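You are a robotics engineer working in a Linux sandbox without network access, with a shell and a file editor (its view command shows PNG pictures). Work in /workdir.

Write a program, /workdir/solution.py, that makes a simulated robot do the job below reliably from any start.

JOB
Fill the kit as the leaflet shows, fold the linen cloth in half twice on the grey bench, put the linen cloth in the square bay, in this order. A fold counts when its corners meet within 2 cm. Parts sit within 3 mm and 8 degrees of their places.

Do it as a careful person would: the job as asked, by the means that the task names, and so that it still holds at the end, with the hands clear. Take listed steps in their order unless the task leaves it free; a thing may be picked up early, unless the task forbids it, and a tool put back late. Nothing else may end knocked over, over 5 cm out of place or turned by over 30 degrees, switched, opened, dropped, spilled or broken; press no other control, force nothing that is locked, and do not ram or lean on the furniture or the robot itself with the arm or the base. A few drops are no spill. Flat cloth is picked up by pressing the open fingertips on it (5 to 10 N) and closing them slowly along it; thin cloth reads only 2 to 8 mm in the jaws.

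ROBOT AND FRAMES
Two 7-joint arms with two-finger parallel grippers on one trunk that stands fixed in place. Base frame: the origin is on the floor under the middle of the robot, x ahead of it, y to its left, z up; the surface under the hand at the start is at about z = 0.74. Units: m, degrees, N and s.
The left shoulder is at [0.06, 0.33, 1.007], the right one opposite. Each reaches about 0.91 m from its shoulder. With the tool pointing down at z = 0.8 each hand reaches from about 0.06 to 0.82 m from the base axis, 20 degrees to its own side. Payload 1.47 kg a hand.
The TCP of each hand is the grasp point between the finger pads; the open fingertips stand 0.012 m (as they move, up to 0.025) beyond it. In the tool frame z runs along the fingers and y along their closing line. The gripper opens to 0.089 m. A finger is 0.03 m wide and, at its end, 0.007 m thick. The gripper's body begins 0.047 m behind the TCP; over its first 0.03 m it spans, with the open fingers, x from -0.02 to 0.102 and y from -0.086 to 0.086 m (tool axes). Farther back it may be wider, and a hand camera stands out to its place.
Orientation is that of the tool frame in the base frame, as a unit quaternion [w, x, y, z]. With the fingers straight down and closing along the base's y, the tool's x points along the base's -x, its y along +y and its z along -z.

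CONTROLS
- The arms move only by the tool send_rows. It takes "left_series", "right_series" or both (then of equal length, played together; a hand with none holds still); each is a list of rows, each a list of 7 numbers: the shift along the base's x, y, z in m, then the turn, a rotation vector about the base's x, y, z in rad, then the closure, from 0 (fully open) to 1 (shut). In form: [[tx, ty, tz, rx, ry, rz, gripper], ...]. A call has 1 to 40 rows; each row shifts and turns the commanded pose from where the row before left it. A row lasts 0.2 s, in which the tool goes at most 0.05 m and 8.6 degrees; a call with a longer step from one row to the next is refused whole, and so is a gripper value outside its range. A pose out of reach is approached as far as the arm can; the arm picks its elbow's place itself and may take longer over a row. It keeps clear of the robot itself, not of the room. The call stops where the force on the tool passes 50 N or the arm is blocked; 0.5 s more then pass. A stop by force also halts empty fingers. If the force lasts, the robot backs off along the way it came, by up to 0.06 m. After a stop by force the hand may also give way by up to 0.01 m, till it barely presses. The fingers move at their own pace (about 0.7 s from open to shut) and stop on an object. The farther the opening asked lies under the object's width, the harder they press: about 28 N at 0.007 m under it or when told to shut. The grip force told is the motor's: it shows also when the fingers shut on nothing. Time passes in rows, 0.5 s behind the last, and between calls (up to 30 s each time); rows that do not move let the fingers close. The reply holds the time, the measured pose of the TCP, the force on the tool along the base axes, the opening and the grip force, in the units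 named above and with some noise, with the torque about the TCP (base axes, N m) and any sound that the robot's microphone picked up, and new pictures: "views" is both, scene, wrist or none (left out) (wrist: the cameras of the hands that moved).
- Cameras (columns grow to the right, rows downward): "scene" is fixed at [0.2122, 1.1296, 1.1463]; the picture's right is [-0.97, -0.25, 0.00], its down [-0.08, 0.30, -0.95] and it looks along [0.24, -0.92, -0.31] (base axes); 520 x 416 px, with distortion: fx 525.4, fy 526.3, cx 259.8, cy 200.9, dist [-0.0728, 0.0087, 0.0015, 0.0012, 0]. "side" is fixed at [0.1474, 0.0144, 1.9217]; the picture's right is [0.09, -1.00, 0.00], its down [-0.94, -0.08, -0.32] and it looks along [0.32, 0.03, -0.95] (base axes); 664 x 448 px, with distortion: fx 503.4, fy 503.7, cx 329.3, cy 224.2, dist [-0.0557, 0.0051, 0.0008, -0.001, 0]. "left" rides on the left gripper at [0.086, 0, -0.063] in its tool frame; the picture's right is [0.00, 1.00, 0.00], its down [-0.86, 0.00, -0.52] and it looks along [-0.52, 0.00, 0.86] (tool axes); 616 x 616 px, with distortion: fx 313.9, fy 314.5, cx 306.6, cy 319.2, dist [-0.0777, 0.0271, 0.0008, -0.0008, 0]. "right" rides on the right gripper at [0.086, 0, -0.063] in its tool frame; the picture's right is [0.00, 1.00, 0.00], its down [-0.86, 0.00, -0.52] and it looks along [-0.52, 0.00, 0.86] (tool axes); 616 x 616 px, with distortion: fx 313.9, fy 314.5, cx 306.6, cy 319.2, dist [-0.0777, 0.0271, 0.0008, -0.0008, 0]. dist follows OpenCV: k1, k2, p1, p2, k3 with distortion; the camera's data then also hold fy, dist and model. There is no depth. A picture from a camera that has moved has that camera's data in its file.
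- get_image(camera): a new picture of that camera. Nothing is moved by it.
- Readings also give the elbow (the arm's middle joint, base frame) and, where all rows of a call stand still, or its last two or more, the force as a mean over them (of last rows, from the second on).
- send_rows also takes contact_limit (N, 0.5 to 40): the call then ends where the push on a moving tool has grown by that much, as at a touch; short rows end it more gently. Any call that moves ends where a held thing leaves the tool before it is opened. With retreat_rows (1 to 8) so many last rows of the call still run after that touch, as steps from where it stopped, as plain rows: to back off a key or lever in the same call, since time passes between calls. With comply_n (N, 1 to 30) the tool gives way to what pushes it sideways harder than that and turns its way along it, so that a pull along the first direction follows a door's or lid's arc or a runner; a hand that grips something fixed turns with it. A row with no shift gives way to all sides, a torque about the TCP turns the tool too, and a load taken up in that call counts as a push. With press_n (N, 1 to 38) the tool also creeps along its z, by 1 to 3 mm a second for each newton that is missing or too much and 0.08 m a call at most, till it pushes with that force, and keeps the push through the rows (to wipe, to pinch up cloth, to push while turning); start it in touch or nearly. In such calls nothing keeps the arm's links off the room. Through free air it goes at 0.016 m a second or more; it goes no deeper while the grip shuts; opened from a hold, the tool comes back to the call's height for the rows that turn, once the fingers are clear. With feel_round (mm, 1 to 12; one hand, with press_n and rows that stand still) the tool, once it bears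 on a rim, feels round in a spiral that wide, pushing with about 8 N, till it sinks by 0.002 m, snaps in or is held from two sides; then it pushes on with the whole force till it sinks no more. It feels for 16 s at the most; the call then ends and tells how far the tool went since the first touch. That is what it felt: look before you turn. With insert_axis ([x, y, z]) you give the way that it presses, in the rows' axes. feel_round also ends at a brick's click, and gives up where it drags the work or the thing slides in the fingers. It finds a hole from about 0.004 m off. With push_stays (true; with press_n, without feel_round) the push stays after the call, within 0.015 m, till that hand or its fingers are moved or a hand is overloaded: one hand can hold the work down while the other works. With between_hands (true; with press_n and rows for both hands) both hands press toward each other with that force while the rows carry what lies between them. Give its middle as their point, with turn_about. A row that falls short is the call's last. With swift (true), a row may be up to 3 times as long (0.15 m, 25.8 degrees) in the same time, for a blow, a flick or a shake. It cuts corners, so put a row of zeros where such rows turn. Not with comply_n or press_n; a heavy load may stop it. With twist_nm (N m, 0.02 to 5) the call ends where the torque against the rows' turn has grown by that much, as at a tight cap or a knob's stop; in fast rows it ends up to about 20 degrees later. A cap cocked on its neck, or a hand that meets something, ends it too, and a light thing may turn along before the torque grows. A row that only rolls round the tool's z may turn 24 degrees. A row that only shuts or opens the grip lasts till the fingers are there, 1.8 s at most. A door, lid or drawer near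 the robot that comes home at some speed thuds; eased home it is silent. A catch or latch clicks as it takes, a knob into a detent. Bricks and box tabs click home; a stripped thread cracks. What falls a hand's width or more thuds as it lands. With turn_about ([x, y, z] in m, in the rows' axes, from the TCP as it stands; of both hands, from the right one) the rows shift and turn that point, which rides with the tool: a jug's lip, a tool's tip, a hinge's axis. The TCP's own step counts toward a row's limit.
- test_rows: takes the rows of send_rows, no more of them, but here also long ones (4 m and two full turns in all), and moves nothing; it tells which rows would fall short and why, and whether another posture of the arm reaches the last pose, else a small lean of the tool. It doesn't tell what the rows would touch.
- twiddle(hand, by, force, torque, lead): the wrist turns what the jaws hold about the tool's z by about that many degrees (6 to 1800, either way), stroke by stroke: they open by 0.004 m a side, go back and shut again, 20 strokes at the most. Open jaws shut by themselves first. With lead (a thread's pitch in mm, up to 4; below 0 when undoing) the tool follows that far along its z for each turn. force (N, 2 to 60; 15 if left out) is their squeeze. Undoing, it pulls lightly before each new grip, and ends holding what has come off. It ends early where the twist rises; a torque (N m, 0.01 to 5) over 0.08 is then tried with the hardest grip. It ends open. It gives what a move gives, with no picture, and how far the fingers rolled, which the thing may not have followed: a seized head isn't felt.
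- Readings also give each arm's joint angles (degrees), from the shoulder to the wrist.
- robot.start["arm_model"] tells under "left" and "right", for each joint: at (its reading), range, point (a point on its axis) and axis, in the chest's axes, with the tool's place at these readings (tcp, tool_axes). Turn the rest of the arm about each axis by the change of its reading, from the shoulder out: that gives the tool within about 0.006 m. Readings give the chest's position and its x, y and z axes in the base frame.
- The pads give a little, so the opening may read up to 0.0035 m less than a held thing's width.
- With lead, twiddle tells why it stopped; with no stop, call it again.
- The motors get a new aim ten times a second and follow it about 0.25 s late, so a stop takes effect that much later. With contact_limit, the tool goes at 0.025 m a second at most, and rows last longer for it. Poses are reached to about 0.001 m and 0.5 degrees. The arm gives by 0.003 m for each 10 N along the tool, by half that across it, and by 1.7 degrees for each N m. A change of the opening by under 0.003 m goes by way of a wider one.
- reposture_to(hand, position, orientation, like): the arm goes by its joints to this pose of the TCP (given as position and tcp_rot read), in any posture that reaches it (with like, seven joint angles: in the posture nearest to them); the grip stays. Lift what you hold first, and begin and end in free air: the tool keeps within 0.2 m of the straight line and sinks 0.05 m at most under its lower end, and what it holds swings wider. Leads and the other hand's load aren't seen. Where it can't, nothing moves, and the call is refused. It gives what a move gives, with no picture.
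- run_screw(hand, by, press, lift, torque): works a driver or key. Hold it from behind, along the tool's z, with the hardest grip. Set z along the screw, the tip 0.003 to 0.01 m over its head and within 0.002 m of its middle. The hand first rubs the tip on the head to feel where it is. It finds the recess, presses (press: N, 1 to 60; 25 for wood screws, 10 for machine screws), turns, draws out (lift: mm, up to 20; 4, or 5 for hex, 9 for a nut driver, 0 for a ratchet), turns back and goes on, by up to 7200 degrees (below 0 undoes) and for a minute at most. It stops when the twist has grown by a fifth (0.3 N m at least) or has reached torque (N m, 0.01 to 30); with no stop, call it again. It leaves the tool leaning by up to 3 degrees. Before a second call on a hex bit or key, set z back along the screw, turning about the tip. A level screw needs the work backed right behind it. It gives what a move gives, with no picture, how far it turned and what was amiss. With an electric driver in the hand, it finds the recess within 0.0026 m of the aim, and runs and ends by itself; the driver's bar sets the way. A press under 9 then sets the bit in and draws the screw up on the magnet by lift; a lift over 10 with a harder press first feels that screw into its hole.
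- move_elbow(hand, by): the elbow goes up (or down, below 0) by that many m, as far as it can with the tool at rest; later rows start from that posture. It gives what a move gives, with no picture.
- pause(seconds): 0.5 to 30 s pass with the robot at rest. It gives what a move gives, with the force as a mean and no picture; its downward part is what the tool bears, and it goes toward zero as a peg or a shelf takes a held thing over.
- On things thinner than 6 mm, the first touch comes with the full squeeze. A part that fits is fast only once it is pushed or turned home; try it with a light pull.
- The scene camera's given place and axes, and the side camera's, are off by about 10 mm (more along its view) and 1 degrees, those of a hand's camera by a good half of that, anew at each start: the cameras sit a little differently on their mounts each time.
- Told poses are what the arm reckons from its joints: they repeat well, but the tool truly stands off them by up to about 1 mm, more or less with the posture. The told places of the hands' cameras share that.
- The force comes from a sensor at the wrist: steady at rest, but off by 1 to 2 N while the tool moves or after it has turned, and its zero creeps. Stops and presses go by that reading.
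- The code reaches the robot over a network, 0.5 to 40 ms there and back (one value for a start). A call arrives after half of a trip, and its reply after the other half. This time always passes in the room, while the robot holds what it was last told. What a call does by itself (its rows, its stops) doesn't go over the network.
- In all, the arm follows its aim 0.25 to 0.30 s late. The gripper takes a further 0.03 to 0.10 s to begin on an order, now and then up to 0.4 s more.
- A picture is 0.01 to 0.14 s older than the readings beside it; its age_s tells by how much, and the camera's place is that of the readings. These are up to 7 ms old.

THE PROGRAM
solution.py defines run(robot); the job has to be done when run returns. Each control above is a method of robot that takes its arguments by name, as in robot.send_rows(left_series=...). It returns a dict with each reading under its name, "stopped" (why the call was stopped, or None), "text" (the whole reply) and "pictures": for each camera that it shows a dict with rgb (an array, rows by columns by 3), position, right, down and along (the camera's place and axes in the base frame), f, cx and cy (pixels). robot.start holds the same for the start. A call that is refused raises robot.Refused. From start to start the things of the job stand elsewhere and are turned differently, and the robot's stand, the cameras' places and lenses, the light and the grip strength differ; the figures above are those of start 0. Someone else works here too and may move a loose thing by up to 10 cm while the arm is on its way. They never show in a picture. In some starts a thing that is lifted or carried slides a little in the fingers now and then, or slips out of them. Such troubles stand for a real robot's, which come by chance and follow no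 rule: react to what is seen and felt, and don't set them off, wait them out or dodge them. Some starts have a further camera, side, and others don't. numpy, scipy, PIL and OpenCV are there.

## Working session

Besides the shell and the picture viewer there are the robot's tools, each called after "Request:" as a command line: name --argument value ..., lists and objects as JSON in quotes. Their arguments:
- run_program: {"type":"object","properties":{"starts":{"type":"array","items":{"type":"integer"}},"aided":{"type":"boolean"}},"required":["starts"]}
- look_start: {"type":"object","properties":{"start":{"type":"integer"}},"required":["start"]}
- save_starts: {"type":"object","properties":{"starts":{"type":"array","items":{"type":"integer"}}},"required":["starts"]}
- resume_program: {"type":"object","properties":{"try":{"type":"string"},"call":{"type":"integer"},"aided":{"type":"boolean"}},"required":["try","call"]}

Start 0 reads:
t: 0.0
left_position: [0.2748, 0.6682, 1.0674]
left_tcp_rot: [0.0, 0.0, 1.0, 0.0]
left_contact_force: [0.0, 0.0, 0.0]
left_wrist_torque: [0.0, 0.0, 0.0]
left_opening: 0.0887
left_gripper_force: 0.1
left_joint angles: [-29.9, -16.8, -23.7, 116.2, -6.8, 79.4, 128.6]
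left_elbow: [0.016, 0.3291, 1.3008]
right_position: [0.4615, -0.0327, 1.033]
right_tcp_rot: [0.0, 0.0, 1.0, 0.0]
right_contact_force: [0.0, 0.0, 0.0]
right_wrist_torque: [0.0, 0.0, 0.0]
right_opening: 0.0887
right_gripper_force: 0.1
right_joint angles: [27.9, 4.1, 9.0, 101.3, -0.6, 74.7, -143.0]
right_elbow: [0.12, -0.289, 1.2959]
chest position: [-0.0002, 0.0, 1.0069]
chest axes: [[1.0, 0.0004, 0.0], [-0.0004, 1.0, 0.0], [0.0, 0.0, 1.0]]
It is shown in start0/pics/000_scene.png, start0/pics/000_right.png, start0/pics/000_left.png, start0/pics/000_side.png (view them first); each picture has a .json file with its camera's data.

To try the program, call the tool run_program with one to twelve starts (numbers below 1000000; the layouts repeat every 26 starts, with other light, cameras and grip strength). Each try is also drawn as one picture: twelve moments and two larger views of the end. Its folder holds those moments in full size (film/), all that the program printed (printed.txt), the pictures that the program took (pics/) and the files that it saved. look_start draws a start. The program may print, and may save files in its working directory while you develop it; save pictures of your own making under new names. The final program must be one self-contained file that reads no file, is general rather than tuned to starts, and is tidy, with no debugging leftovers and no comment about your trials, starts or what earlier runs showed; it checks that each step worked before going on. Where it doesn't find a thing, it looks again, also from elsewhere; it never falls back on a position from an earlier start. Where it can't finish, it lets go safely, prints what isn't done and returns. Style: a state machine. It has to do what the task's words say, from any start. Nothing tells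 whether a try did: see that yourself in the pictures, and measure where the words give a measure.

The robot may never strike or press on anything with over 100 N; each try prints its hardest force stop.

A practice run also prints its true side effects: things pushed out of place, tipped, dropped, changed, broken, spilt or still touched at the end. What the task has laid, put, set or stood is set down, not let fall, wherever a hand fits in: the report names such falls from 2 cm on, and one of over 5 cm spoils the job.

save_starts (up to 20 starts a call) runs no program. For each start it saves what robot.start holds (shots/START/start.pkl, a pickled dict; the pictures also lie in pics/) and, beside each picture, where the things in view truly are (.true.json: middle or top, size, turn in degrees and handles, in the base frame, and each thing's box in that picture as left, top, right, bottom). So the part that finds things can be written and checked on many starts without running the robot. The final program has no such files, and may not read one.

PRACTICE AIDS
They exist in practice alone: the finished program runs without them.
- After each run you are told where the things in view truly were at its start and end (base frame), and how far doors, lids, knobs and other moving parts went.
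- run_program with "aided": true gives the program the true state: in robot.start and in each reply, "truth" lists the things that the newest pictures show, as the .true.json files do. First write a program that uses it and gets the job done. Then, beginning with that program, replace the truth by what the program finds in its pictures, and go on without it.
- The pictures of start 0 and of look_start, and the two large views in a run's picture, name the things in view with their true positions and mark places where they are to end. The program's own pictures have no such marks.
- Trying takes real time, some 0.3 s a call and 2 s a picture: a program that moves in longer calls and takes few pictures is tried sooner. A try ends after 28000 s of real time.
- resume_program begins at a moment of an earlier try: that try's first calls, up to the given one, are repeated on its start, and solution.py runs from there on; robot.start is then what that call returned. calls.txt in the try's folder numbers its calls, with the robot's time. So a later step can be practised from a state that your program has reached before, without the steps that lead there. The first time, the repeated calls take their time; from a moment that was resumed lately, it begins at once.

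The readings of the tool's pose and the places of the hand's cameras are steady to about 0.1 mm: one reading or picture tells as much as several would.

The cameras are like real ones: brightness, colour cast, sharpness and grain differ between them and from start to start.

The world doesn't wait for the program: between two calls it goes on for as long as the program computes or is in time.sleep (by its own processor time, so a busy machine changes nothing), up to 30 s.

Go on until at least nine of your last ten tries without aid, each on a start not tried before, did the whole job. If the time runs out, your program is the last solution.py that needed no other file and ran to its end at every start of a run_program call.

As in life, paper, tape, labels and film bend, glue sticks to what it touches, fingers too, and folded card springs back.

```bash
cd /workdir; ls -laR . | head -50; cat start0/pics/*.json; nproc; free -g; python3 -c "import cv2, scipy, numpy; print(cv2.__version__, scipy.__version__, numpy.__version__)"; pip list 2>/dev/null
```

```text
.:
total 16
drwxr-xr-x  4 agent agent 4096 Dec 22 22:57 .
drwxr-xr-x 22 root  root  4096 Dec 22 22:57 ..
drwxr-xr-x  2 agent agent 4096 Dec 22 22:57 pics
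drwxr-xr-x  3 agent agent 4096 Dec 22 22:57 start0

./pics:
total 8
drwxr-xr-x 2 agent agent 4096 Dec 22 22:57 .
drwxr-xr-x 4 agent agent 4096 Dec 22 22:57 ..

./start0:
total 12
drwxr-xr-x 3 agent agent 4096 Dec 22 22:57 .
drwxr-xr-x 4 agent agent 4096 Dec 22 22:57 ..
drwxr-xr-x 2 agent agent 4096 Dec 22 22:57 pics

./start0/pics:
total 1628
drwxr-xr-x 2 agent agent   4096 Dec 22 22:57 .
drwxr-xr-x 3 agent agent   4096 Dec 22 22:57 ..
-rw-r--r-- 1 agent agent    275 Jan  1  1970 000_left.json
-rw-r--r-- 1 agent agent 517673 Jan  1  1970 000_left.png
-rw-r--r-- 1 agent agent    274 Jan  1  1970 000_right.json
-rw-r--r-- 1 agent agent 415887 Jan  1  1970 000_right.png
-rw-r--r-- 1 agent agent    275 Jan  1  1970 000_scene.json
-rw-r--r-- 1 agent agent 305397 Jan  1  1970 000_scene.png
-rw-r--r-- 1 agent agent    275 Jan  1  1970 000_side.json
-rw-r--r-- 1 agent agent 396496 Jan  1  1970 000_side.png
{"position": [0.1887, 0.6674, 1.1301], "right": [0.0013, 1.0, 0.0007], "down": [0.8557, -0.0016, 0.5175], "along": [0.5175, -0.0002, -0.8557], "f": 313.9, "cx": 306.6, "cy": 319.2, "fy": 314.5, "dist": [-0.0777, 0.0271, 0.0008, -0.0008, 0], "model": "radial", "age_s": 0.042}{"position": [0.3747, -0.0324, 1.0954], "right": [0.0015, 1.0, 0.0014], "down": [0.8558, -0.002, 0.5173], "along": [0.5173, 0.0004, -0.8558], "f": 313.9, "cx": 306.6, "cy": 319.2, "fy": 314.5, "dist": [-0.0777, 0.0271, 0.0008, -0.0008, 0], "model": "radial", "age_s": 0.033}{"position": [0.2122, 1.1296, 1.1463], "right": [-0.9685, -0.249, 0.0], "down": [-0.0775, 0.3016, -0.9503], "along": [0.2366, -0.9204, -0.3114], "f": 525.4, "cx": 259.8, "cy": 200.9, "fy": 526.3, "dist": [-0.0728, 0.0087, 0.0015, 0.0012, 0], "model": "radial", "age_s": 0.04}{"position": [0.1474, 0.0144, 1.9217], "right": [0.0852, -0.9964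, 0.0], "down": [-0.9447, -0.0807, -0.318], "along": [0.3168, 0.0271, -0.9481], "f": 503.4, "cx": 329.3, "cy": 224.2, "fy": 503.7, "dist": [-0.0557, 0.0051, 0.0008, -0.001, 0], "model": "radial", "age_s": 0.025}2
               total        used        free      shared  buff/cache   available
Mem:               3           0           3           0           0           3
Swap:              0           0           0
4.12.0 1.16.1 2.3.5
```

View /workdir/start0/pics/000_scene.png

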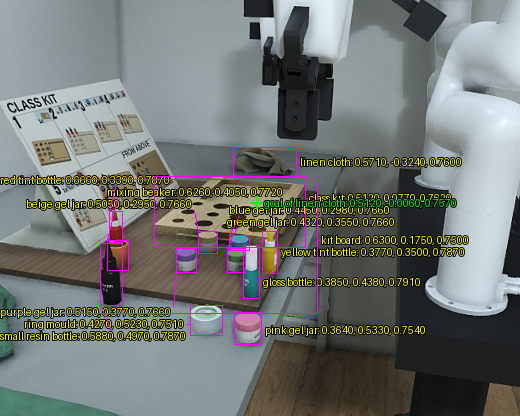

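View /workdir/start0/pics/000_side.png

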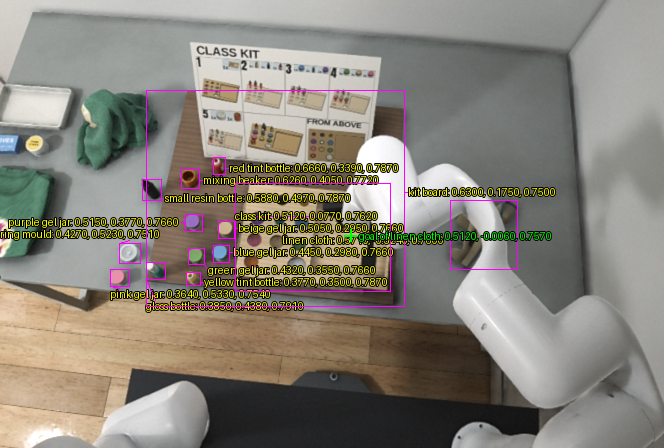

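View /workdir/start0/pics/000_left.png

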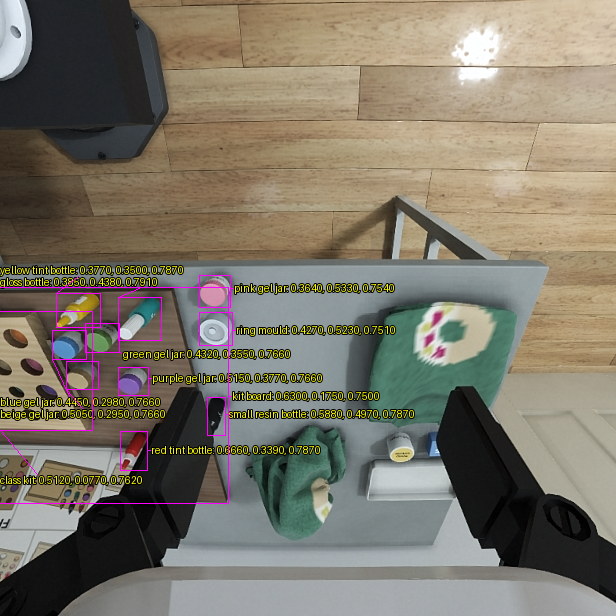

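View /workdir/start0/pics/000_right.png

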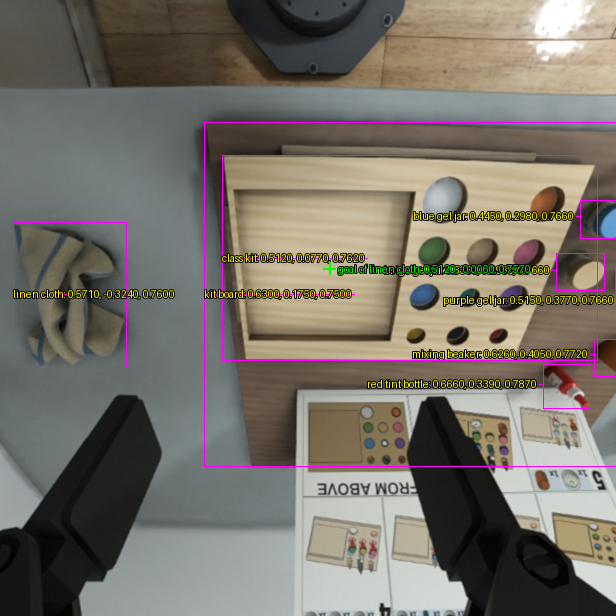

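Request:
save_starts --starts '[0,1,2,3,4,5,6,7,8,9,10,11,12,13,14,15,16,17,18,19]'

```text
shots/0: start.pkl, pics/000_scene.true.json, pics/000_right.true.json, pics/000_left.true.json, pics/000_side.true.json
shots/1: start.pkl, pics/000_scene.true.json, pics/000_right.true.json, pics/000_left.true.json, pics/000_side.true.json
shots/2: start.pkl, pics/000_scene.true.json, pics/000_right.true.json, pics/000_left.true.json, pics/000_side.true.json
shots/3: start.pkl, pics/000_scene.true.json, pics/000_right.true.json, pics/000_left.true.json, pics/000_side.true.json
shots/4: start.pkl, pics/000_scene.true.json, pics/000_right.true.json, pics/000_left.true.json, pics/000_side.true.json
shots/5: start.pkl, pics/000_scene.true.json, pics/000_right.true.json, pics/000_left.true.json, pics/000_side.true.json
shots/6: start.pkl, pics/000_scene.true.json, pics/000_right.true.json, pics/000_left.true.json, pics/000_side.true.json
shots/7: start.pkl, pics/000_scene.true.json, pics/000_right.true.json, pics/000_left.true.json, pics/000_side.true.json
shots/8: start.pkl, pics/000_scene.true.json, pics/000_right.true.json, pics/000_left.true.json, pics/000_side.true.json
shots/9: start.pkl, pics/000_scene.true.json, pics/000_right.true.json, pics/000_left.true.json, pics/000_side.true.json
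shots/10: start.pkl, pics/000_scene.true.json, pics/000_right.true.json, pics/000_left.true.json, pics/000_side.true.json
shots/11: start.pkl, pics/000_scene.true.json, pics/000_right.true.json, pics/000_left.true.json, pics/000_side.true.json
shots/12: start.pkl, pics/000_scene.true.json, pics/000_right.true.json, pics/000_left.true.json, pics/000_side.true.json
shots/13: start.pkl, pics/000_scene.true.json, pics/000_right.true.json, pics/000_left.true.json, pics/000_side.true.json
shots/14: start.pkl, pics/000_scene.true.json, pics/000_right.true.json, pics/000_left.true.json, pics/000_side.true.json
shots/15: start.pkl, pics/000_scene.true.json, pics/000_right.true.json, pics/000_left.true.json, pics/000_side.true.json
shots/16: start.pkl, pics/000_scene.true.json, pics/000_right.true.json, pics/000_left.true.json, pics/000_side.true.json
shots/17: start.pkl, pics/000_scene.true.json, pics/000_right.true.json, pics/000_left.true.json, pics/000_side.true.json
shots/18: start.pkl, pics/000_scene.true.json, pics/000_right.true.json, pics/000_left.true.json, pics/000_side.true.json
shots/19: start.pkl, pics/000_scene.true.json, pics/000_right.true.json, pics/000_left.true.json, pics/000_side.true.json
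```

Request:
save_starts --starts '[20,21,22,23,24,25,26,27,28,29,30,31]'

```text
shots/20: start.pkl, pics/000_scene.true.json, pics/000_right.true.json, pics/000_left.true.json, pics/000_side.true.json
shots/21: start.pkl, pics/000_scene.true.json, pics/000_right.true.json, pics/000_left.true.json, pics/000_side.true.json
shots/22: start.pkl, pics/000_scene.true.json, pics/000_right.true.json, pics/000_left.true.json, pics/000_side.true.json
shots/23: start.pkl, pics/000_scene.true.json, pics/000_right.true.json, pics/000_left.true.json, pics/000_side.true.json
shots/24: start.pkl, pics/000_scene.true.json, pics/000_right.true.json, pics/000_left.true.json, pics/000_side.true.json
shots/25: start.pkl, pics/000_scene.true.json, pics/000_right.true.json, pics/000_left.true.json, pics/000_side.true.json
shots/26: start.pkl, pics/000_scene.true.json, pics/000_right.true.json, pics/000_left.true.json, pics/000_side.true.json
shots/27: start.pkl, pics/000_scene.true.json, pics/000_right.true.json, pics/000_left.true.json, pics/000_side.true.json
shots/28: start.pkl, pics/000_scene.true.json, pics/000_right.true.json, pics/000_left.true.json, pics/000_side.true.json
shots/29: start.pkl, pics/000_scene.true.json, pics/000_right.true.json, pics/000_left.true.json, pics/000_side.true.json
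shots/30: start.pkl, pics/000_scene.true.json, pics/000_right.true.json, pics/000_left.true.json, pics/000_side.true.json
shots/31: start.pkl, pics/000_scene.true.json, pics/000_right.true.json, pics/000_left.true.json, pics/000_side.true.json
```

```bash
cd /workdir; ls -la shots/0 shots/0/pics; cat shots/0/pics/000_side.true.json; echo; cat shots/0/pics/000_right.true.json; python3 -c "
import pickle
s=pickle.load(open('shots/0/start.pkl','rb'))
for k,v in s.items():
    if k=='pictures':
        for c,p in v.items():
            print(c,{a:(b if a!='rgb' else b.shape) for a,b in p.items()})
    else: print(k,':',v)
"
```

```text
shots/0:
total 3748
drwxr-xr-x  3 agent agent    4096 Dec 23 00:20 .
drwxr-xr-x 34 agent agent    4096 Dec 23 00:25 ..
drwxr-xr-x  2 agent agent    4096 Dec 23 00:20 pics
-rw-r--r--  1 agent agent 3823613 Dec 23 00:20 start.pkl

shots/0/pics:
total 1624
drwxr-xr-x 2 agent agent   4096 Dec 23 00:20 .
drwxr-xr-x 3 agent agent   4096 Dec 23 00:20 ..
-rw-r--r-- 1 agent agent    275 Jan  1  1970 000_left.json
-rw-r--r-- 1 agent agent 514702 Jan  1  1970 000_left.png
-rw-r--r-- 1 agent agent   2741 Jan  1  1970 000_left.true.json
-rw-r--r-- 1 agent agent    274 Jan  1  1970 000_right.json
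-rw-r--r-- 1 agent agent 423156 Jan  1  1970 000_right.png
-rw-r--r-- 1 agent agent   2631 Jan  1  1970 000_right.true.json
-rw-r--r-- 1 agent agent    275 Jan  1  1970 000_scene.json
-rw-r--r-- 1 agent agent 291335 Jan  1  1970 000_scene.png
-rw-r--r-- 1 agent agent   2806 Jan  1  1970 000_scene.true.json
-rw-r--r-- 1 agent agent    275 Jan  1  1970 000_side.json
-rw-r--r-- 1 agent agent 384664 Jan  1  1970 000_side.png
-rw-r--r-- 1 agent agent   2805 Jan  1  1970 000_side.true.json
{"time_s": 0.0, "things": [{"name": "green gel jar", "centre": [0.432, 0.355, 0.766], "size": [0.034, 0.034, 0.029], "yaw": -100.0, "tilt": 0, "foot_top_z": [0.752, 0.781], "box": [188, 248, 204, 264]}, {"name": "blue gel jar", "centre": [0.445, 0.298, 0.766], "size": [0.034, 0.034, 0.029], "yaw": 0.0, "tilt": 0, "foot_top_z": [0.752, 0.781], "box": [213, 245, 229, 262]}, {"name": "pink gel jar", "centre": [0.364, 0.533, 0.754], "size": [0.034, 0.034, 0.029], "yaw": -78.0, "tilt": 0, "foot_top_z": [0.74, 0.769], "box": [110, 269, 129, 286]}, {"name": "purple gel jar", "centre": [0.515, 0.377, 0.766], "size": [0.034, 0.034, 0.029], "yaw": 95.0, "tilt": 0, "foot_top_z": [0.752, 0.781], "box": [185, 214, 202, 231]}, {"name": "beige gel jar", "centre": [0.505, 0.295, 0.766], "size": [0.034, 0.034, 0.029], "yaw": 107.0, "tilt": 0, "foot_top_z": [0.752, 0.781], "box": [218, 221, 234, 238]}, {"name": "ring mould", "centre": [0.427, 0.523, 0.751], "size": [0.044, 0.044, 0.022], "yaw": 147.0, "tilt": 0, "foot_top_z": [0.74, 0.762], "box": [119, 243, 140, 263]}, {"name": "mixing beaker", "centre": [0.626, 0.405, 0.772], "size": [0.035, 0.033, 0.04], "yaw": 27.0, "tilt": 0, "foot_top_z": [0.752, 0.792], "box": [181, 169, 199, 188]}, {"name": "gloss bottle", "centre": [0.385, 0.438, 0.791], "size": [0.024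, 0.024, 0.078], "yaw": 125.0, "tilt": 0, "foot_top_z": [0.752, 0.83], "box": [146, 262, 165, 279]}, {"name": "yellow tint bottle", "centre": [0.377, 0.35, 0.787], "size": [0.023, 0.023, 0.07], "yaw": -49.0, "tilt": 0, "foot_top_z": [0.752, 0.822], "box": [186, 272, 200, 285]}, {"name": "red tint bottle", "centre": [0.666, 0.339, 0.787], "size": [0.023, 0.023, 0.07], "yaw": 37.0, "tilt": 0, "foot_top_z": [0.752, 0.822], "box": [213, 157, 225, 174]}, {"name": "small resin bottle", "centre": [0.588, 0.497, 0.787], "size": [0.028, 0.028, 0.094], "yaw": 167.0, "tilt": 0, "foot_top_z": [0.74, 0.834], "box": [142, 179, 161, 200]}, {"name": "linen cloth", "centre": [0.571, -0.324, 0.76], "corners": [[0.463, -0.361, 0.741], [0.644, -0.424, 0.741], [0.639, -0.299, 0.75], [0.494, -0.257, 0.751]], "top_z": 0.806, "own_corners": [[0.644, -0.424, 0.741], [0.592, -0.345, 0.741], [0.525, -0.253, 0.741], [0.463, -0.361, 0.741]], "lies_open": 0.25, "box": [450, 200, 517, 269]}, {"name": "grey bench", "top": [0.735, 0.205, 0.74], "size": [1.56, 0.78], "yaw": -90.0}, {"name": "square bay", "top": [0.512, -0.006, 0.757], "size": [0.174, 0.174], "yaw": -90.0}, {"name": "class kit", "centre": [0.512, 0.077, 0.762], "size": [0.356, 0.236, 0.02], "yaw": -90.0, "tilt": 0, "foot_top_z": [0.752, 0.772], "box": [235, 183, 390, 291]}, {"name": "kit board", "centre": [0.63, 0.175, 0.75], "size": [0.59, 0.53, 0.02], "yaw": -90.0, "tilt": 0, "foot_top_z": [0.74, 0.76], "box": [146, 90, 404, 306]}]}
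{"time_s": 0.0, "things": [{"name": "green gel jar", "centre": [0.432, 0.355, 0.766], "size": [0.034, 0.034, 0.029], "yaw": -100.0, "tilt": 0, "foot_top_z": [0.752, 0.781]}, {"name": "blue gel jar", "centre": [0.445, 0.298, 0.766], "size": [0.034, 0.034, 0.029], "yaw": 0.0, "tilt": 0, "foot_top_z": [0.752, 0.781], "box": [580, 200, 628, 238]}, {"name": "pink gel jar", "centre": [0.364, 0.533, 0.754], "size": [0.034, 0.034, 0.029], "yaw": -78.0, "tilt": 0, "foot_top_z": [0.74, 0.769]}, {"name": "purple gel jar", "centre": [0.515, 0.377, 0.766], "size": [0.034, 0.034, 0.029], "yaw": 95.0, "tilt": 0, "foot_top_z": [0.752, 0.781], "box": [615, 266, 628, 292]}, {"name": "beige gel jar", "centre": [0.505, 0.295, 0.766], "size": [0.034, 0.034, 0.029], "yaw": 107.0, "tilt": 0, "foot_top_z": [0.752, 0.781], "box": [556, 253, 604, 290]}, {"name": "ring mould", "centre": [0.427, 0.523, 0.751], "size": [0.044, 0.044, 0.022], "yaw": 147.0, "tilt": 0, "foot_top_z": [0.74, 0.762]}, {"name": "mixing beaker", "centre": [0.626, 0.405, 0.772], "size": [0.035, 0.033, 0.04], "yaw": 27.0, "tilt": 0, "foot_top_z": [0.752, 0.792], "box": [594, 339, 628, 376]}, {"name": "gloss bottle", "centre": [0.385, 0.438, 0.791], "size": [0.024, 0.024, 0.078], "yaw": 125.0, "tilt": 0, "foot_top_z": [0.752, 0.83]}, {"name": "yellow tint bottle", "centre": [0.377, 0.35, 0.787], "size": [0.023, 0.023, 0.07], "yaw": -49.0, "tilt": 0, "foot_top_z": [0.752, 0.822]}, {"name": "red tint bottle", "centre": [0.666, 0.339, 0.787], "size": [0.023, 0.023, 0.07], "yaw": 37.0, "tilt": 0, "foot_top_z": [0.752, 0.822], "box": [543, 364, 589, 408]}, {"name": "small resin bottle", "centre": [0.588, 0.497, 0.787], "size": [0.028, 0.028, 0.094], "yaw": 167.0, "tilt": 0, "foot_top_z": [0.74, 0.834]}, {"name": "linen cloth", "centre":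 [0.571, -0.324, 0.76], "corners": [[0.463, -0.361, 0.741], [0.644, -0.424, 0.741], [0.639, -0.299, 0.75], [0.494, -0.257, 0.751]], "top_z": 0.806, "own_corners": [[0.644, -0.424, 0.741], [0.592, -0.345, 0.741], [0.525, -0.253, 0.741], [0.463, -0.361, 0.741]], "lies_open": 0.25, "box": [13, 222, 126, 367]}, {"name": "grey bench", "top": [0.735, 0.205, 0.74], "size": [1.56, 0.78], "yaw": -90.0}, {"name": "square bay", "top": [0.512, -0.006, 0.757], "size": [0.174, 0.174], "yaw": -90.0}, {"name": "class kit", "centre": [0.512, 0.077, 0.762], "size": [0.356, 0.236, 0.02], "yaw": -90.0, "tilt": 0, "foot_top_z": [0.752, 0.772], "box": [222, 155, 597, 360]}, {"name": "kit board", "centre": [0.63, 0.175, 0.75], "size": [0.59, 0.53, 0.02], "yaw": -90.0, "tilt": 0, "foot_top_z": [0.74, 0.76], "box": [204, 122, 628, 466]}]}stopped : None
text : t: 0.0
left_position: [0.2748, 0.6682, 1.0674]
left_tcp_rot: [0.0, 0.0, 1.0, 0.0]
left_contact_force: [0.0, 0.0, 0.0]
left_wrist_torque: [0.0, 0.0, 0.0]
left_opening: 0.0887
left_gripper_force: 0.1
left_joint angles: [-29.9, -16.8, -23.7, 116.2, -6.8, 79.4, 128.6]
left_elbow: [0.016, 0.3291, 1.3008]
right_position: [0.4615, -0.0327, 1.033]
right_tcp_rot: [0.0, 0.0, 1.0, 0.0]
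right_contact_force: [0.0, 0.0, 0.0]
right_wrist_torque: [0.0, 0.0, 0.0]
right_opening: 0.0887
right_gripper_force: 0.1
right_joint angles: [27.9, 4.1, 9.0, 101.3, -0.6, 74.7, -143.0]
right_elbow: [0.12, -0.289, 1.2959]
chest position: [-0.0002, 0.0, 1.0069]
chest axes: [[1.0, 0.0004, 0.0], [-0.0004, 1.0, 0.0], [0.0, 0.0, 1.0]]
t : 0.0
left_position : [0.2748, 0.6682, 1.0674]
left_tcp_rot : [0.0, 0.0, 1.0, 0.0]
left_contact_force : [0.0, 0.0, 0.0]
left_wrist_torque : [0.0, 0.0, 0.0]
left_opening : 0.0887
left_gripper_force : 0.1
left_joint angles : [-29.9, -16.8, -23.7, 116.2, -6.8, 79.4, 128.6]
left_elbow : [0.016, 0.3291, 1.3008]
right_position : [0.4615, -0.0327, 1.033]
right_tcp_rot : [0.0, 0.0, 1.0, 0.0]
right_contact_force : [0.0, 0.0, 0.0]
right_wrist_torque : [0.0, 0.0, 0.0]
right_opening : 0.0887
right_gripper_force : 0.1
right_joint angles : [27.9, 4.1, 9.0, 101.3, -0.6, 74.7, -143.0]
right_elbow : [0.12, -0.289, 1.2959]
chest position : [-0.0002, 0.0, 1.0069]
chest axes : [[1.0, 0.0004, 0.0], [-0.0004, 1.0, 0.0], [0.0, 0.0, 1.0]]
scene {'position': array([0.2122, 1.1296, 1.1463]), 'right': array([-0.9685, -0.249 ,  0.    ]), 'down': array([-0.0775,  0.3016, -0.9503]), 'along': array([ 0.2366, -0.9204, -0.3114]), 'f': 525.4, 'cx': 259.8, 'cy': 200.9, 'fy': 526.3, 'dist': array([-0.0728,  0.0087,  0.0015,  0.0012,  0.    ]), 'model': 'radial', 'age_s': 0.04, 'rgb': (416, 520, 3)}
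right {'position': array([ 0.3747, -0.0324,  1.0954]), 'right': array([0.0015, 1.    , 0.0014]), 'down': array([ 0.8558, -0.002 ,  0.5173]), 'along': array([ 5.173e-01,  4.000e-04, -8.558e-01]), 'f': 313.9, 'cx': 306.6, 'cy': 319.2, 'fy': 314.5, 'dist': array([-0.0777,  0.0271,  0.0008, -0.0008,  0.    ]), 'model': 'radial', 'age_s': 0.033, 'rgb': (616, 616, 3)}
left {'position': array([0.1887, 0.6674, 1.1301]), 'right': array([1.3e-03, 1.0e+00, 7.0e-04]), 'down': array([ 0.8557, -0.0016,  0.5175]), 'along': array([ 5.175e-01, -2.000e-04, -8.557e-01]), 'f': 313.9, 'cx': 306.6, 'cy': 319.2, 'fy': 314.5, 'dist': array([-0.0777,  0.0271,  0.0008, -0.0008,  0.    ]), 'model': 'radial', 'age_s': 0.042, 'rgb': (616, 616, 3)}
side {'position': array([0.1474, 0.0144, 1.9217]), 'right': array([ 0.0852, -0.9964,  0.    ]), 'down': array([-0.9447, -0.0807, -0.318 ]), 'along': array([ 0.3168,  0.0271, -0.9481]), 'f': 503.4, 'cx': 329.3, 'cy': 224.2, 'fy': 503.7, 'dist': array([-0.0557,  0.0051,  0.0008, -0.001 ,  0.    ]), 'model': 'radial', 'age_s': 0.025, 'rgb': (448, 664, 3)}
arm_model : {'left': {'at': [-29.89, -16.84, -23.67, 116.17, -6.77, 79.41, 128.59], 'range': [[-175.0, 175.0], [-116.0, 118.0], [-175.0, 175.0], [-3.0, 181.0], [-175.0, 175.0], [-95.0, 178.0], [-175.0, 175.0]], 'point': [[0.06, 0.33, 0.0], [0.06, 0.33, 0.0], [-0.0136, 0.2877, 0.2804], [0.0158, 0.3289, 0.2944], [0.2275, 0.6088, 0.307], [0.2275, 0.6088, 0.307], [0.275, 0.6681, 0.21]], 'axis': [[0.0, 0.0, -1.0], [-0.4983, 0.867, 0.0], [0.2512, 0.1444, -0.9571], [-0.7895, 0.6026, -0.1163], [-0.6133, -0.7681, 0.184], [-0.7815, 0.6239, -0.0004], [-0.0002, 0.0004, 1.0]], 'slides': [False, False, False, False, False, False, False], 'tcp': [0.275, 0.6681, 0.0602], 'tool_axes': [[-1.0, 0.0002, -0.0002], [0.0002, 1.0,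 -0.0004], [0.0002, -0.0004, -1.0]]}, 'right': {'at': [27.88, 4.05, 8.96, 101.31, -0.65, 74.67, -142.99], 'range': [[-175.0, 175.0], [-116.0, 118.0], [-175.0, 175.0], [-3.0, 181.0], [-175.0, 175.0], [-95.0, 178.0], [-175.0, 175.0]], 'point': [[0.06, -0.33, 0.0], [0.06, -0.33, 0.0], [0.0783, -0.3203, 0.2923], [0.1202, -0.2889, 0.2886], [0.401, -0.0785, 0.2729], [0.401, -0.0785, 0.2729], [0.4617, -0.0328, 0.1759]], 'axis': [[0.0, 0.0, 1.0], [-0.4676, 0.8839, 0.0], [0.0625, 0.0331, 0.9975], [-0.5992, 0.8005, 0.011], [0.7704, 0.5803, -0.2641], [-0.6016, 0.7988, 0.0001], [0.0001, 0.0003, -1.0]], 'slides': [False, False, False, False, False, False, False], 'tcp': [0.4617, -0.0328, 0.0261], 'tool_axes': [[-1.0, 0.0004, -0.0001], [0.0003, 1.0, 0.0003], [0.0001, 0.0003, -1.0]]}}
```

```bash
cd /workdir; mkdir -p v; cat > mont.py <<'E'
import pickle,cv2,numpy as np,sys
def load(i): return pickle.load(open(f'shots/{i}/start.pkl','rb'))
def mont(ims,cols,w):
    out=[]
    for im in ims:
        out.append(cv2.resize(im,(w,int(w*im.shape[0]/im.shape[1])),interpolation=cv2.INTER_AREA))
    h=max(o.shape[0] for o in out)
    out=[np.pad(o,((0,h-o.shape[0]),(0,0),(0,0))) for o in out]
    while len(out)%cols: out.append(np.zeros_like(out[0]))
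    return np.vstack([np.hstack(out[i:i+cols]) for i in range(0,len(out),cols)])
if __name__=='__main__':
    for k in range(3):
        ims=[]
        for i in range(k*12,min(32,k*12+12)):
            s=load(i)
            im=s['pictures']['side']['rgb'][:,:,::-1].copy() if 'side' in s['pictures'] else np.zeros((448,664,3),np.uint8)
            cv2.putText(im,str(i),(10,40),0,1.2,(0,0,255),2)
            ims.append(im)
        cv2.imwrite(f'v/side{k}.png',mont(ims,3,620))
E
python3 mont.py; python3 -c "
import json,pickle,numpy as np
for i in range(32):
    t=json.load(open(f'shots/{i}/pics/000_scene.true.json'))['things']
    s=pickle.load(open(f'shots/{i}/start.pkl','rb'))
    print('==',i,list(s['pictures']),s['left_position'],s['right_position'], s['chest position'])
    for x in t:
        if x['name'] in ('linen cloth','grey bench','square bay','class kit','kit board') or 'cloth' in x['name']:
            print('   ',{k:v for k,v in x.items() if k not in('box','tilt','corners')})
    print('   ',[x['name'] for x in t])
" | head -90
```

```text
== 0 ['scene', 'right', 'left', 'side'] [0.2748, 0.6682, 1.0674] [0.4615, -0.0327, 1.033] [-0.0002, 0.0, 1.0069]
    {'name': 'linen cloth', 'centre': [0.571, -0.324, 0.76], 'top_z': 0.806, 'own_corners': [[0.644, -0.424, 0.741], [0.592, -0.345, 0.741], [0.525, -0.253, 0.741], [0.463, -0.361, 0.741]], 'lies_open': 0.25}
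    {'name': 'grey bench', 'top': [0.735, 0.205, 0.74], 'size': [1.56, 0.78], 'yaw': -90.0}
    {'name': 'square bay', 'top': [0.512, -0.006, 0.757], 'size': [0.174, 0.174], 'yaw': -90.0}
    {'name': 'class kit', 'centre': [0.512, 0.077, 0.762], 'size': [0.356, 0.236, 0.02], 'yaw': -90.0, 'foot_top_z': [0.752, 0.772]}
    {'name': 'kit board', 'centre': [0.63, 0.175, 0.75], 'size': [0.59, 0.53, 0.02], 'yaw': -90.0, 'foot_top_z': [0.74, 0.76]}
    ['green gel jar', 'blue gel jar', 'pink gel jar', 'purple gel jar', 'beige gel jar', 'ring mould', 'mixing beaker', 'gloss bottle', 'yellow tint bottle', 'red tint bottle', 'small resin bottle', 'linen cloth', 'grey bench', 'square bay', 'class kit', 'kit board']
== 1 ['scene', 'right', 'left', 'side'] [0.455, 0.4224, 1.0479] [0.4628, 0.0065, 1.0693] [0.0, -0.0001, 1.007]
    {'name': 'linen cloth', 'centre': [0.47, -0.246, 0.757], 'top_z': 0.796, 'own_corners': [[0.534, -0.334, 0.741], [0.493, -0.249, 0.741], [0.43, -0.173, 0.741], [0.359, -0.285, 0.741]], 'lies_open': 0.26}
    {'name': 'grey bench', 'top': [0.685, 0.255, 0.74], 'size': [1.56, 0.78], 'yaw': -90.0}
    {'name': 'square bay', 'top': [0.462, 0.044, 0.757], 'size': [0.174, 0.174], 'yaw': -90.0}
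    {'name': 'class kit', 'centre': [0.462, 0.127, 0.762], 'size': [0.356, 0.236, 0.02], 'yaw': -90.0, 'foot_top_z': [0.752, 0.772]}
    {'name': 'kit board', 'centre': [0.58, 0.225, 0.75], 'size': [0.59, 0.53, 0.02], 'yaw': -90.0, 'foot_top_z': [0.74, 0.76]}
    ['green gel jar', 'blue gel jar', 'pink gel jar', 'purple gel jar', 'beige gel jar', 'ring mould', 'mixing beaker', 'gloss bottle', 'yellow tint bottle', 'red tint bottle', 'small resin bottle', 'linen cloth', 'grey bench', 'square bay', 'class kit', 'kit board']
== 2 ['scene', 'right', 'left', 'side'] [0.4207, 0.4018, 1.1006] [0.4622, 0.0005, 1.0717] [0.0001, 0.0001, 1.007]
    {'name': 'linen cloth', 'centre': [0.431, -0.292, 0.754], 'top_z': 0.794, 'own_corners': [[0.472, -0.403, 0.741], [0.442, -0.321, 0.741], [0.407, -0.197, 0.741], [0.318, -0.243, 0.741]], 'lies_open': 0.27}
    {'name': 'grey bench', 'top': [0.585, 0.205, 0.74], 'size': [1.56, 0.78], 'yaw': -90.0}
    {'name': 'square bay', 'top': [0.362, -0.006, 0.757], 'size': [0.174, 0.174], 'yaw': -90.0}
    {'name': 'class kit', 'centre': [0.362, 0.077, 0.762], 'size': [0.356, 0.236, 0.02], 'yaw': -90.0, 'foot_top_z': [0.752, 0.772]}
    ['green gel jar', 'blue gel jar', 'pink gel jar', 'purple gel jar', 'beige gel jar', 'ring mould', 'mixing beaker', 'gloss bottle', 'yellow tint bottle', 'red tint bottle', 'small resin bottle', 'linen cloth', 'grey bench', 'square bay', 'class kit leaflet', 'class kit']
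== 3 ['scene', 'right', 'left', 'side'] [0.3778, 0.2668, 1.0896] [0.455, -0.0833, 1.0319] [0.0001, -0.0002, 1.007]
    {'name': 'linen cloth', 'centre': [0.425, -0.382, 0.754], 'top_z': 0.793, 'own_corners': [[0.455, -0.489, 0.741], [0.435, -0.408, 0.741], [0.387, -0.292, 0.741], [0.324, -0.336, 0.741]], 'lies_open': 0.25}
    {'name': 'grey bench', 'top': [0.635, 0.105, 0.74], 'size': [1.56, 0.78], 'yaw': -90.0}
    {'name': 'square bay', 'top': [0.412, -0.106, 0.757], 'size': [0.174, 0.174], 'yaw': -90.0}
    {'name': 'class kit', 'centre': [0.412, -0.023, 0.762], 'size': [0.356, 0.236, 0.02], 'yaw': -90.0, 'foot_top_z': [0.752, 0.772]}
    {'name': 'kit board', 'centre': [0.53, 0.075, 0.75], 'size': [0.59, 0.53, 0.02], 'yaw': -90.0, 'foot_top_z': [0.74, 0.76]}
    ['green gel jar', 'blue gel jar', 'pink gel jar', 'purple gel jar', 'beige gel jar', 'ring mould', 'mixing beaker', 'gloss bottle', 'yellow tint bottle', 'red tint bottle', 'small resin bottle', 'linen cloth', 'grey bench', 'square bay', 'class kit', 'kit board']
== 4 ['scene', 'right', 'left', 'side'] [0.4811, 0.3595, 0.9979] [0.3892, -0.0457, 1.0987] [0.0002, -0.0, 1.007]
    {'name': 'linen cloth', 'centre': [0.631, -0.282, 0.755], 'top_z': 0.797, 'own_corners': [[0.645, -0.398, 0.741], [0.637, -0.297, 0.741], [0.605, -0.2, 0.741], [0.535, -0.225, 0.741]], 'lies_open': 0.25}
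    {'name': 'grey bench', 'top': [0.735, 0.205, 0.74], 'size': [1.56, 0.78], 'yaw': -90.0}
    {'name': 'square bay', 'top': [0.512, -0.006, 0.757], 'size': [0.174, 0.174], 'yaw': -90.0}
    {'name': 'kit board', 'centre': [0.63, 0.175, 0.75], 'size': [0.59, 0.53, 0.02], 'yaw': -90.0, 'foot_top_z': [0.74, 0.76]}
    {'name': 'class kit', 'centre': [0.512, 0.077, 0.762], 'size': [0.356, 0.236, 0.02], 'yaw': -90.0, 'foot_top_z': [0.752, 0.772]}
    ['green gel jar', 'blue gel jar', 'pink gel jar', 'purple gel jar', 'beige gel jar', 'ring mould', 'mixing beaker', 'gloss bottle', 'yellow tint bottle', 'red tint bottle', 'small resin bottle', 'linen cloth', 'grey bench', 'square bay', 'kit board', 'class kit']
== 5 ['scene', 'right', 'left', 'side'] [0.4183, 0.4826, 1.0935] [0.462, 0.0323, 1.0111] [-0.0, -0.0002, 1.007]
    {'name': 'linen cloth', 'centre': [0.475, -0.222, 0.756], 'top_z': 0.798, 'own_corners': [[0.547, -0.303, 0.741], [0.5, -0.211, 0.74], [0.399, -0.146, 0.741], [0.361, -0.242, 0.741]], 'lies_open': 0.27}
    {'name': 'grey bench', 'top': [0.685, 0.305, 0.74], 'size': [1.56, 0.78], 'yaw': -90.0}
    {'name': 'square bay', 'top': [0.462, 0.094, 0.757], 'size': [0.174, 0.174], 'yaw': -90.0}
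    {'name': 'class kit', 'centre': [0.462, 0.177, 0.762], 'size': [0.356, 0.236, 0.02], 'yaw': -90.0, 'foot_top_z': [0.752, 0.772]}
    {'name': 'kit board', 'centre': [0.58, 0.275, 0.75], 'size': [0.59, 0.53, 0.02], 'yaw': -90.0, 'foot_top_z': [0.74, 0.76]}
    ['green gel jar', 'blue gel jar', 'pink gel jar', 'purple gel jar', 'beige gel jar', 'ring mould', 'mixing beaker', 'gloss bottle', 'yellow tint bottle', 'red tint bottle', 'small resin bottle', 'linen cloth', 'grey bench', 'square bay', 'class kit', 'kit board']
== 6 ['scene', 'right', 'left', 'side'] [0.4294, 0.3175, 1.0164] [0.3725, -0.12, 1.08] [0.0001, 0.0001, 1.007]
    {'name': 'linen cloth', 'centre': [0.558, -0.254, 0.759], 'top_z': 0.793, 'own_corners': [[0.579, -0.368, 0.741], [0.579, -0.268, 0.741], [0.556, -0.18, 0.741], [0.468, -0.3, 0.741]], 'lies_open': 0.3}
    {'name': 'grey bench', 'top': [0.735, 0.155, 0.74], 'size': [1.56, 0.78], 'yaw': -90.0}
    {'name': 'square bay', 'top': [0.512, -0.056, 0.757], 'size': [0.174, 0.174], 'yaw': -90.0}
    {'name': 'class kit', 'centre': [0.512, 0.027, 0.762], 'size': [0.356, 0.236, 0.02], 'yaw': -90.0, 'foot_top_z': [0.752, 0.772]}
    {'name': 'kit board', 'centre': [0.63, 0.125, 0.75], 'size': [0.59, 0.53, 0.02], 'yaw': -90.0, 'foot_top_z': [0.74, 0.76]}
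    ['green gel jar', 'blue gel jar', 'pink gel jar', 'purple gel jar', 'beige gel jar', 'ring mould', 'mixing beaker', 'gloss bottle', 'yellow tint bottle', 'red tint bottle', 'small resin bottle', 'linen cloth', 'grey bench', 'square bay', 'class kit', 'kit board']
== 7 ['scene', 'right', 'left', 'side'] [0.231, 0.6921, 1.0344] [0.4618, -0.0224, 1.0648] [0.0001, -0.0002, 1.007]
    {'name': 'linen cloth', 'centre': [0.563, -0.261, 0.757], 'top_z': 0.795, 'own_corners': [[0.647, -0.337, 0.741], [0.584, -0.268, 0.741], [0.506, -0.172, 0.741], [0.447, -0.308, 0.742]], 'lies_open': 0.29}
    {'name': 'grey bench', 'top': [0.735, 0.255, 0.74], 'size': [1.56, 0.78], 'yaw': -90.0}
    {'name': 'square bay', 'top': [0.512, 0.044, 0.757], 'size': [0.174, 0.174], 'yaw': -90.0}
    {'name': 'class kit', 'centre': [0.512, 0.127, 0.762], 'size': [0.356, 0.236, 0.02], 'yaw': -90.0, 'foot_top_z': [0.752, 0.772]}
    ['green gel jar', 'blue gel jar', 'pink gel jar', 'purple gel jar', 'beige gel jar', 'ring mould', 'mixing beaker', 'gloss bottle', 'yellow tint bottle', 'red tint bottle', 'small resin bottle', 'linen cloth', 'grey bench', 'square bay', 'class kit', 'folded green t-shirt']
== 8 ['scene', 'right', 'left', 'side'] [0.4167, 0.2021, 1.0431] [0.4401, -0.1439, 1.058] [0.0, 0.0, 1.007]
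    {'name': 'linen cloth', 'centre': [0.46, -0.315, 0.755], 'top_z': 0.797, 'own_corners': [[0.544, -0.381, 0.741], [0.479, -0.322, 0.741], [0.365, -0.267, 0.741], [0.356, -0.371, 0.741]], 'lies_open': 0.28}
    {'name': 'grey bench', 'top': [0.685, 0.155, 0.74], 'size': [1.56, 0.78], 'yaw': -90.0}
    {'name': 'square bay', 'top': [0.462, -0.056, 0.757], 'size': [0.174, 0.174], 'yaw': -90.0}
    {'name': 'class kit', 'centre': [0.462, 0.027, 0.762], 'size': [0.356, 0.236, 0.02], 'yaw': -90.0, 'foot_top_z': [0.752, 0.772]}
    {'name': 'kit board', 'centre': [0.58, 0.125, 0.75], 'size': [0.59, 0.53, 0.02], 'yaw': -90.0, 'foot_top_z': [0.74, 0.76]}
    ['green gel jar', 'blue gel jar', 'pink gel jar', 'purple gel jar', 'beige gel jar', 'ring mould', 'mixing beaker', 'gloss bottle', 'yellow tint bottle', 'red tint bottle', 'small resin bottle', 'linen cloth', 'grey bench', 'square bay', 'class kit', 'kit board']
== 9 ['scene', 'right', 'left', 'side'] [0.4268, 0.321, 1.0265] [0.4507, -0.1043, 1.0456] [-0.0, 0.0001, 1.0068]
    {'name': 'linen cloth', 'centre': [0.578, -0.391, 0.759], 'top_z': 0.801, 'own_corners': [[0.606, -0.505, 0.741], [0.592, -0.412, 0.741], [0.563, -0.293, 0.741], [0.476, -0.424, 0.741]], 'lies_open': 0.26}
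    {'name': 'grey bench', 'top': [0.785, 0.155, 0.74], 'size': [1.56, 0.78], 'yaw': -90.0}
    {'name': 'square bay', 'top': [0.562, -0.056, 0.757], 'size': [0.174, 0.174], 'yaw': -90.0}
    {'name': 'class kit', 'centre': [0.562, 0.027, 0.762], 'size': [0.356, 0.236, 0.02], 'yaw': -90.0, 'foot_top_z': [0.752, 0.772]}
    {'name': 'kit board', 'centre': [0.68, 0.125, 0.75], 'size': [0.59, 0.53, 0.02], 'yaw': -90.0, 'foot_top_z': [0.74, 0.76]}
    ['green gel jar', 'blue gel jar', 'pink gel jar', 'purple gel jar', 'beige gel jar', 'ring mould', 'mixing beaker', 'gloss bottle', 'yellow tint bottle', 'red tint bottle', 'small resin bottle', 'linen cloth', 'grey bench', 'square bay', 'class kit', 'kit board']
== 10 ['scene', 'right', 'left', 'side'] [0.2593, 0.6772, 0.9964] [0.456, -0.0796, 1.005] [0.0001, 0.0001, 1.0069]
    {'name': 'linen cloth', 'centre': [0.488, -0.354, 0.756], 'top_z': 0.797, 'own_corners': [[0.546, -0.428, 0.741], [0.504, -0.348, 0.741], [0.423, -0.279, 0.741], [0.374, -0.37, 0.742]], 'lies_open': 0.26}
    {'name': 'grey bench', 'top': [0.685, 0.205, 0.74], 'size': [1.56, 0.78], 'yaw': -90.0}
    {'name': 'square bay', 'top': [0.462, -0.006, 0.757], 'size': [0.174, 0.174], 'yaw': -90.0}
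    {'name': 'class kit', 'centre': [0.462, 0.077, 0.762], 'size': [0.356, 0.236, 0.02], 'yaw': -90.0, 'foot_top_z': [0.752, 0.772]}
    ['green gel jar', 'blue gel jar', 'pink gel jar', 'purple gel jar', 'beige gel jar', 'ring mould', 'mixing beaker', 'gloss bottle', 'yellow tint bottle', 'red tint bottle', 'small resin bottle', 'linen cloth', 'grey bench', 'square bay', 'class kit', 'folded green t-shirt']
== 11 ['scene', 'right', 'left', 'side'] [0.2775, 0.6661, 1.0373] [0.3899, -0.0353, 1.0738] [-0.0002, 0.0001, 1.0069]
    {'name': 'linen cloth', 'centre': [0.525, -0.306, 0.76], 'top_z': 0.8, 'own_corners': [[0.609, -0.394, 0.741], [0.548, -0.317, 0.741], [0.476, -0.241, 0.741], [0.417, -0.346, 0.741]], 'lies_open': 0.24}
    {'name': 'grey bench', 'top': [0.735, 0.205, 0.74], 'size': [1.56, 0.78], 'yaw': -90.0}
    {'name': 'square bay', 'top': [0.512, -0.006, 0.757], 'size': [0.174, 0.174], 'yaw': -90.0}
    {'name': 'class kit', 'centre': [0.512, 0.077, 0.762], 'size': [0.356, 0.236, 0.02], 'yaw': -90.0, 'foot_top_z': [0.752, 0.772]}
    ['green gel jar', 'blue gel jar', 'pink gel jar', 'purple gel jar', 'beige gel jar', 'ring mould', 'mixing beaker', 'gloss bottle', 'yellow tint bottle', 'red tint bottle', 'small resin bottle', 'linen cloth', 'grey bench', 'square bay', 'class kit', 'folded green t-shirt']
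== 12 ['scene', 'right', 'left', 'side'] [0.4563, 0.4498, 1.0356] [0.5374, -0.016, 1.0019] [0.0001, 0.0001, 1.007]
    {'name': 'linen cloth', 'centre': [0.513, -0.274, 0.754], 'top_z': 0.793, 'own_corners': [[0.564, -0.354, 0.741], [0.525, -0.271, 0.74], [0.44, -0.202, 0.743], [0.396, -0.287, 0.741]], 'lies_open': 0.27}
    {'name': 'grey bench', 'top': [0.685, 0.255, 0.74], 'size': [1.56, 0.78], 'yaw': -90.0}
    {'name': 'square bay', 'top': [0.462, 0.044, 0.757], 'size': [0.174, 0.174], 'yaw': -90.0}
    {'name': 'class kit', 'centre': [0.462, 0.127, 0.762], 'size': [0.356, 0.236, 0.02], 'yaw': -90.0, 'foot_top_z': [0.752, 0.772]}
    {'name': 'kit board', 'centre': [0.58, 0.225, 0.75], 'size': [0.59, 0.53, 0.02], 'yaw': -90.0, 'foot_top_z': [0.74, 0.76]}
    ['green gel jar', 'blue gel jar', 'pink gel jar', 'purple gel jar', 'beige gel jar', 'ring mould', 'mixing beaker', 'gloss bottle', 'yellow tint bottle', 'red tint bottle', 'small resin bottle', 'linen cloth', 'grey bench', 'square bay', 'class kit', 'kit board']
== 13 ['scene', 'right', 'left', 'side'] [0.4606, 0.4454, 1.0491] [0.4621, -0.0184, 1.0434] [0.0001, 0.0003, 1.0071]
    {'name': 'linen cloth', 'centre': [0.491, -0.214, 0.755], 'top_z': 0.795, 'own_corners': [[0.57, -0.287, 0.741], [0.511, -0.222, 0.741], [0.418, -0.149, 0.741], [0.383, -0.253, 0.741]], 'lies_open': 0.27}
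    {'name': 'grey bench', 'top': [0.735, 0.305, 0.74], 'size': [1.56, 0.78], 'yaw': -90.0}Traceback (most recent call last):
  File "<string>", line 9, in <module>
    print('   ',{k:v for k,v in x.items() if k not in('box','tilt','corners')})
    ~~~~~^^^^^^^^^^^^^^^^^^^^^^^^^^^^^^^^^^^^^^^^^^^^^^^^^^^^^^^^^^^^^^^^^^^^^^
BrokenPipeError: [Errno 32] Broken pipe
```

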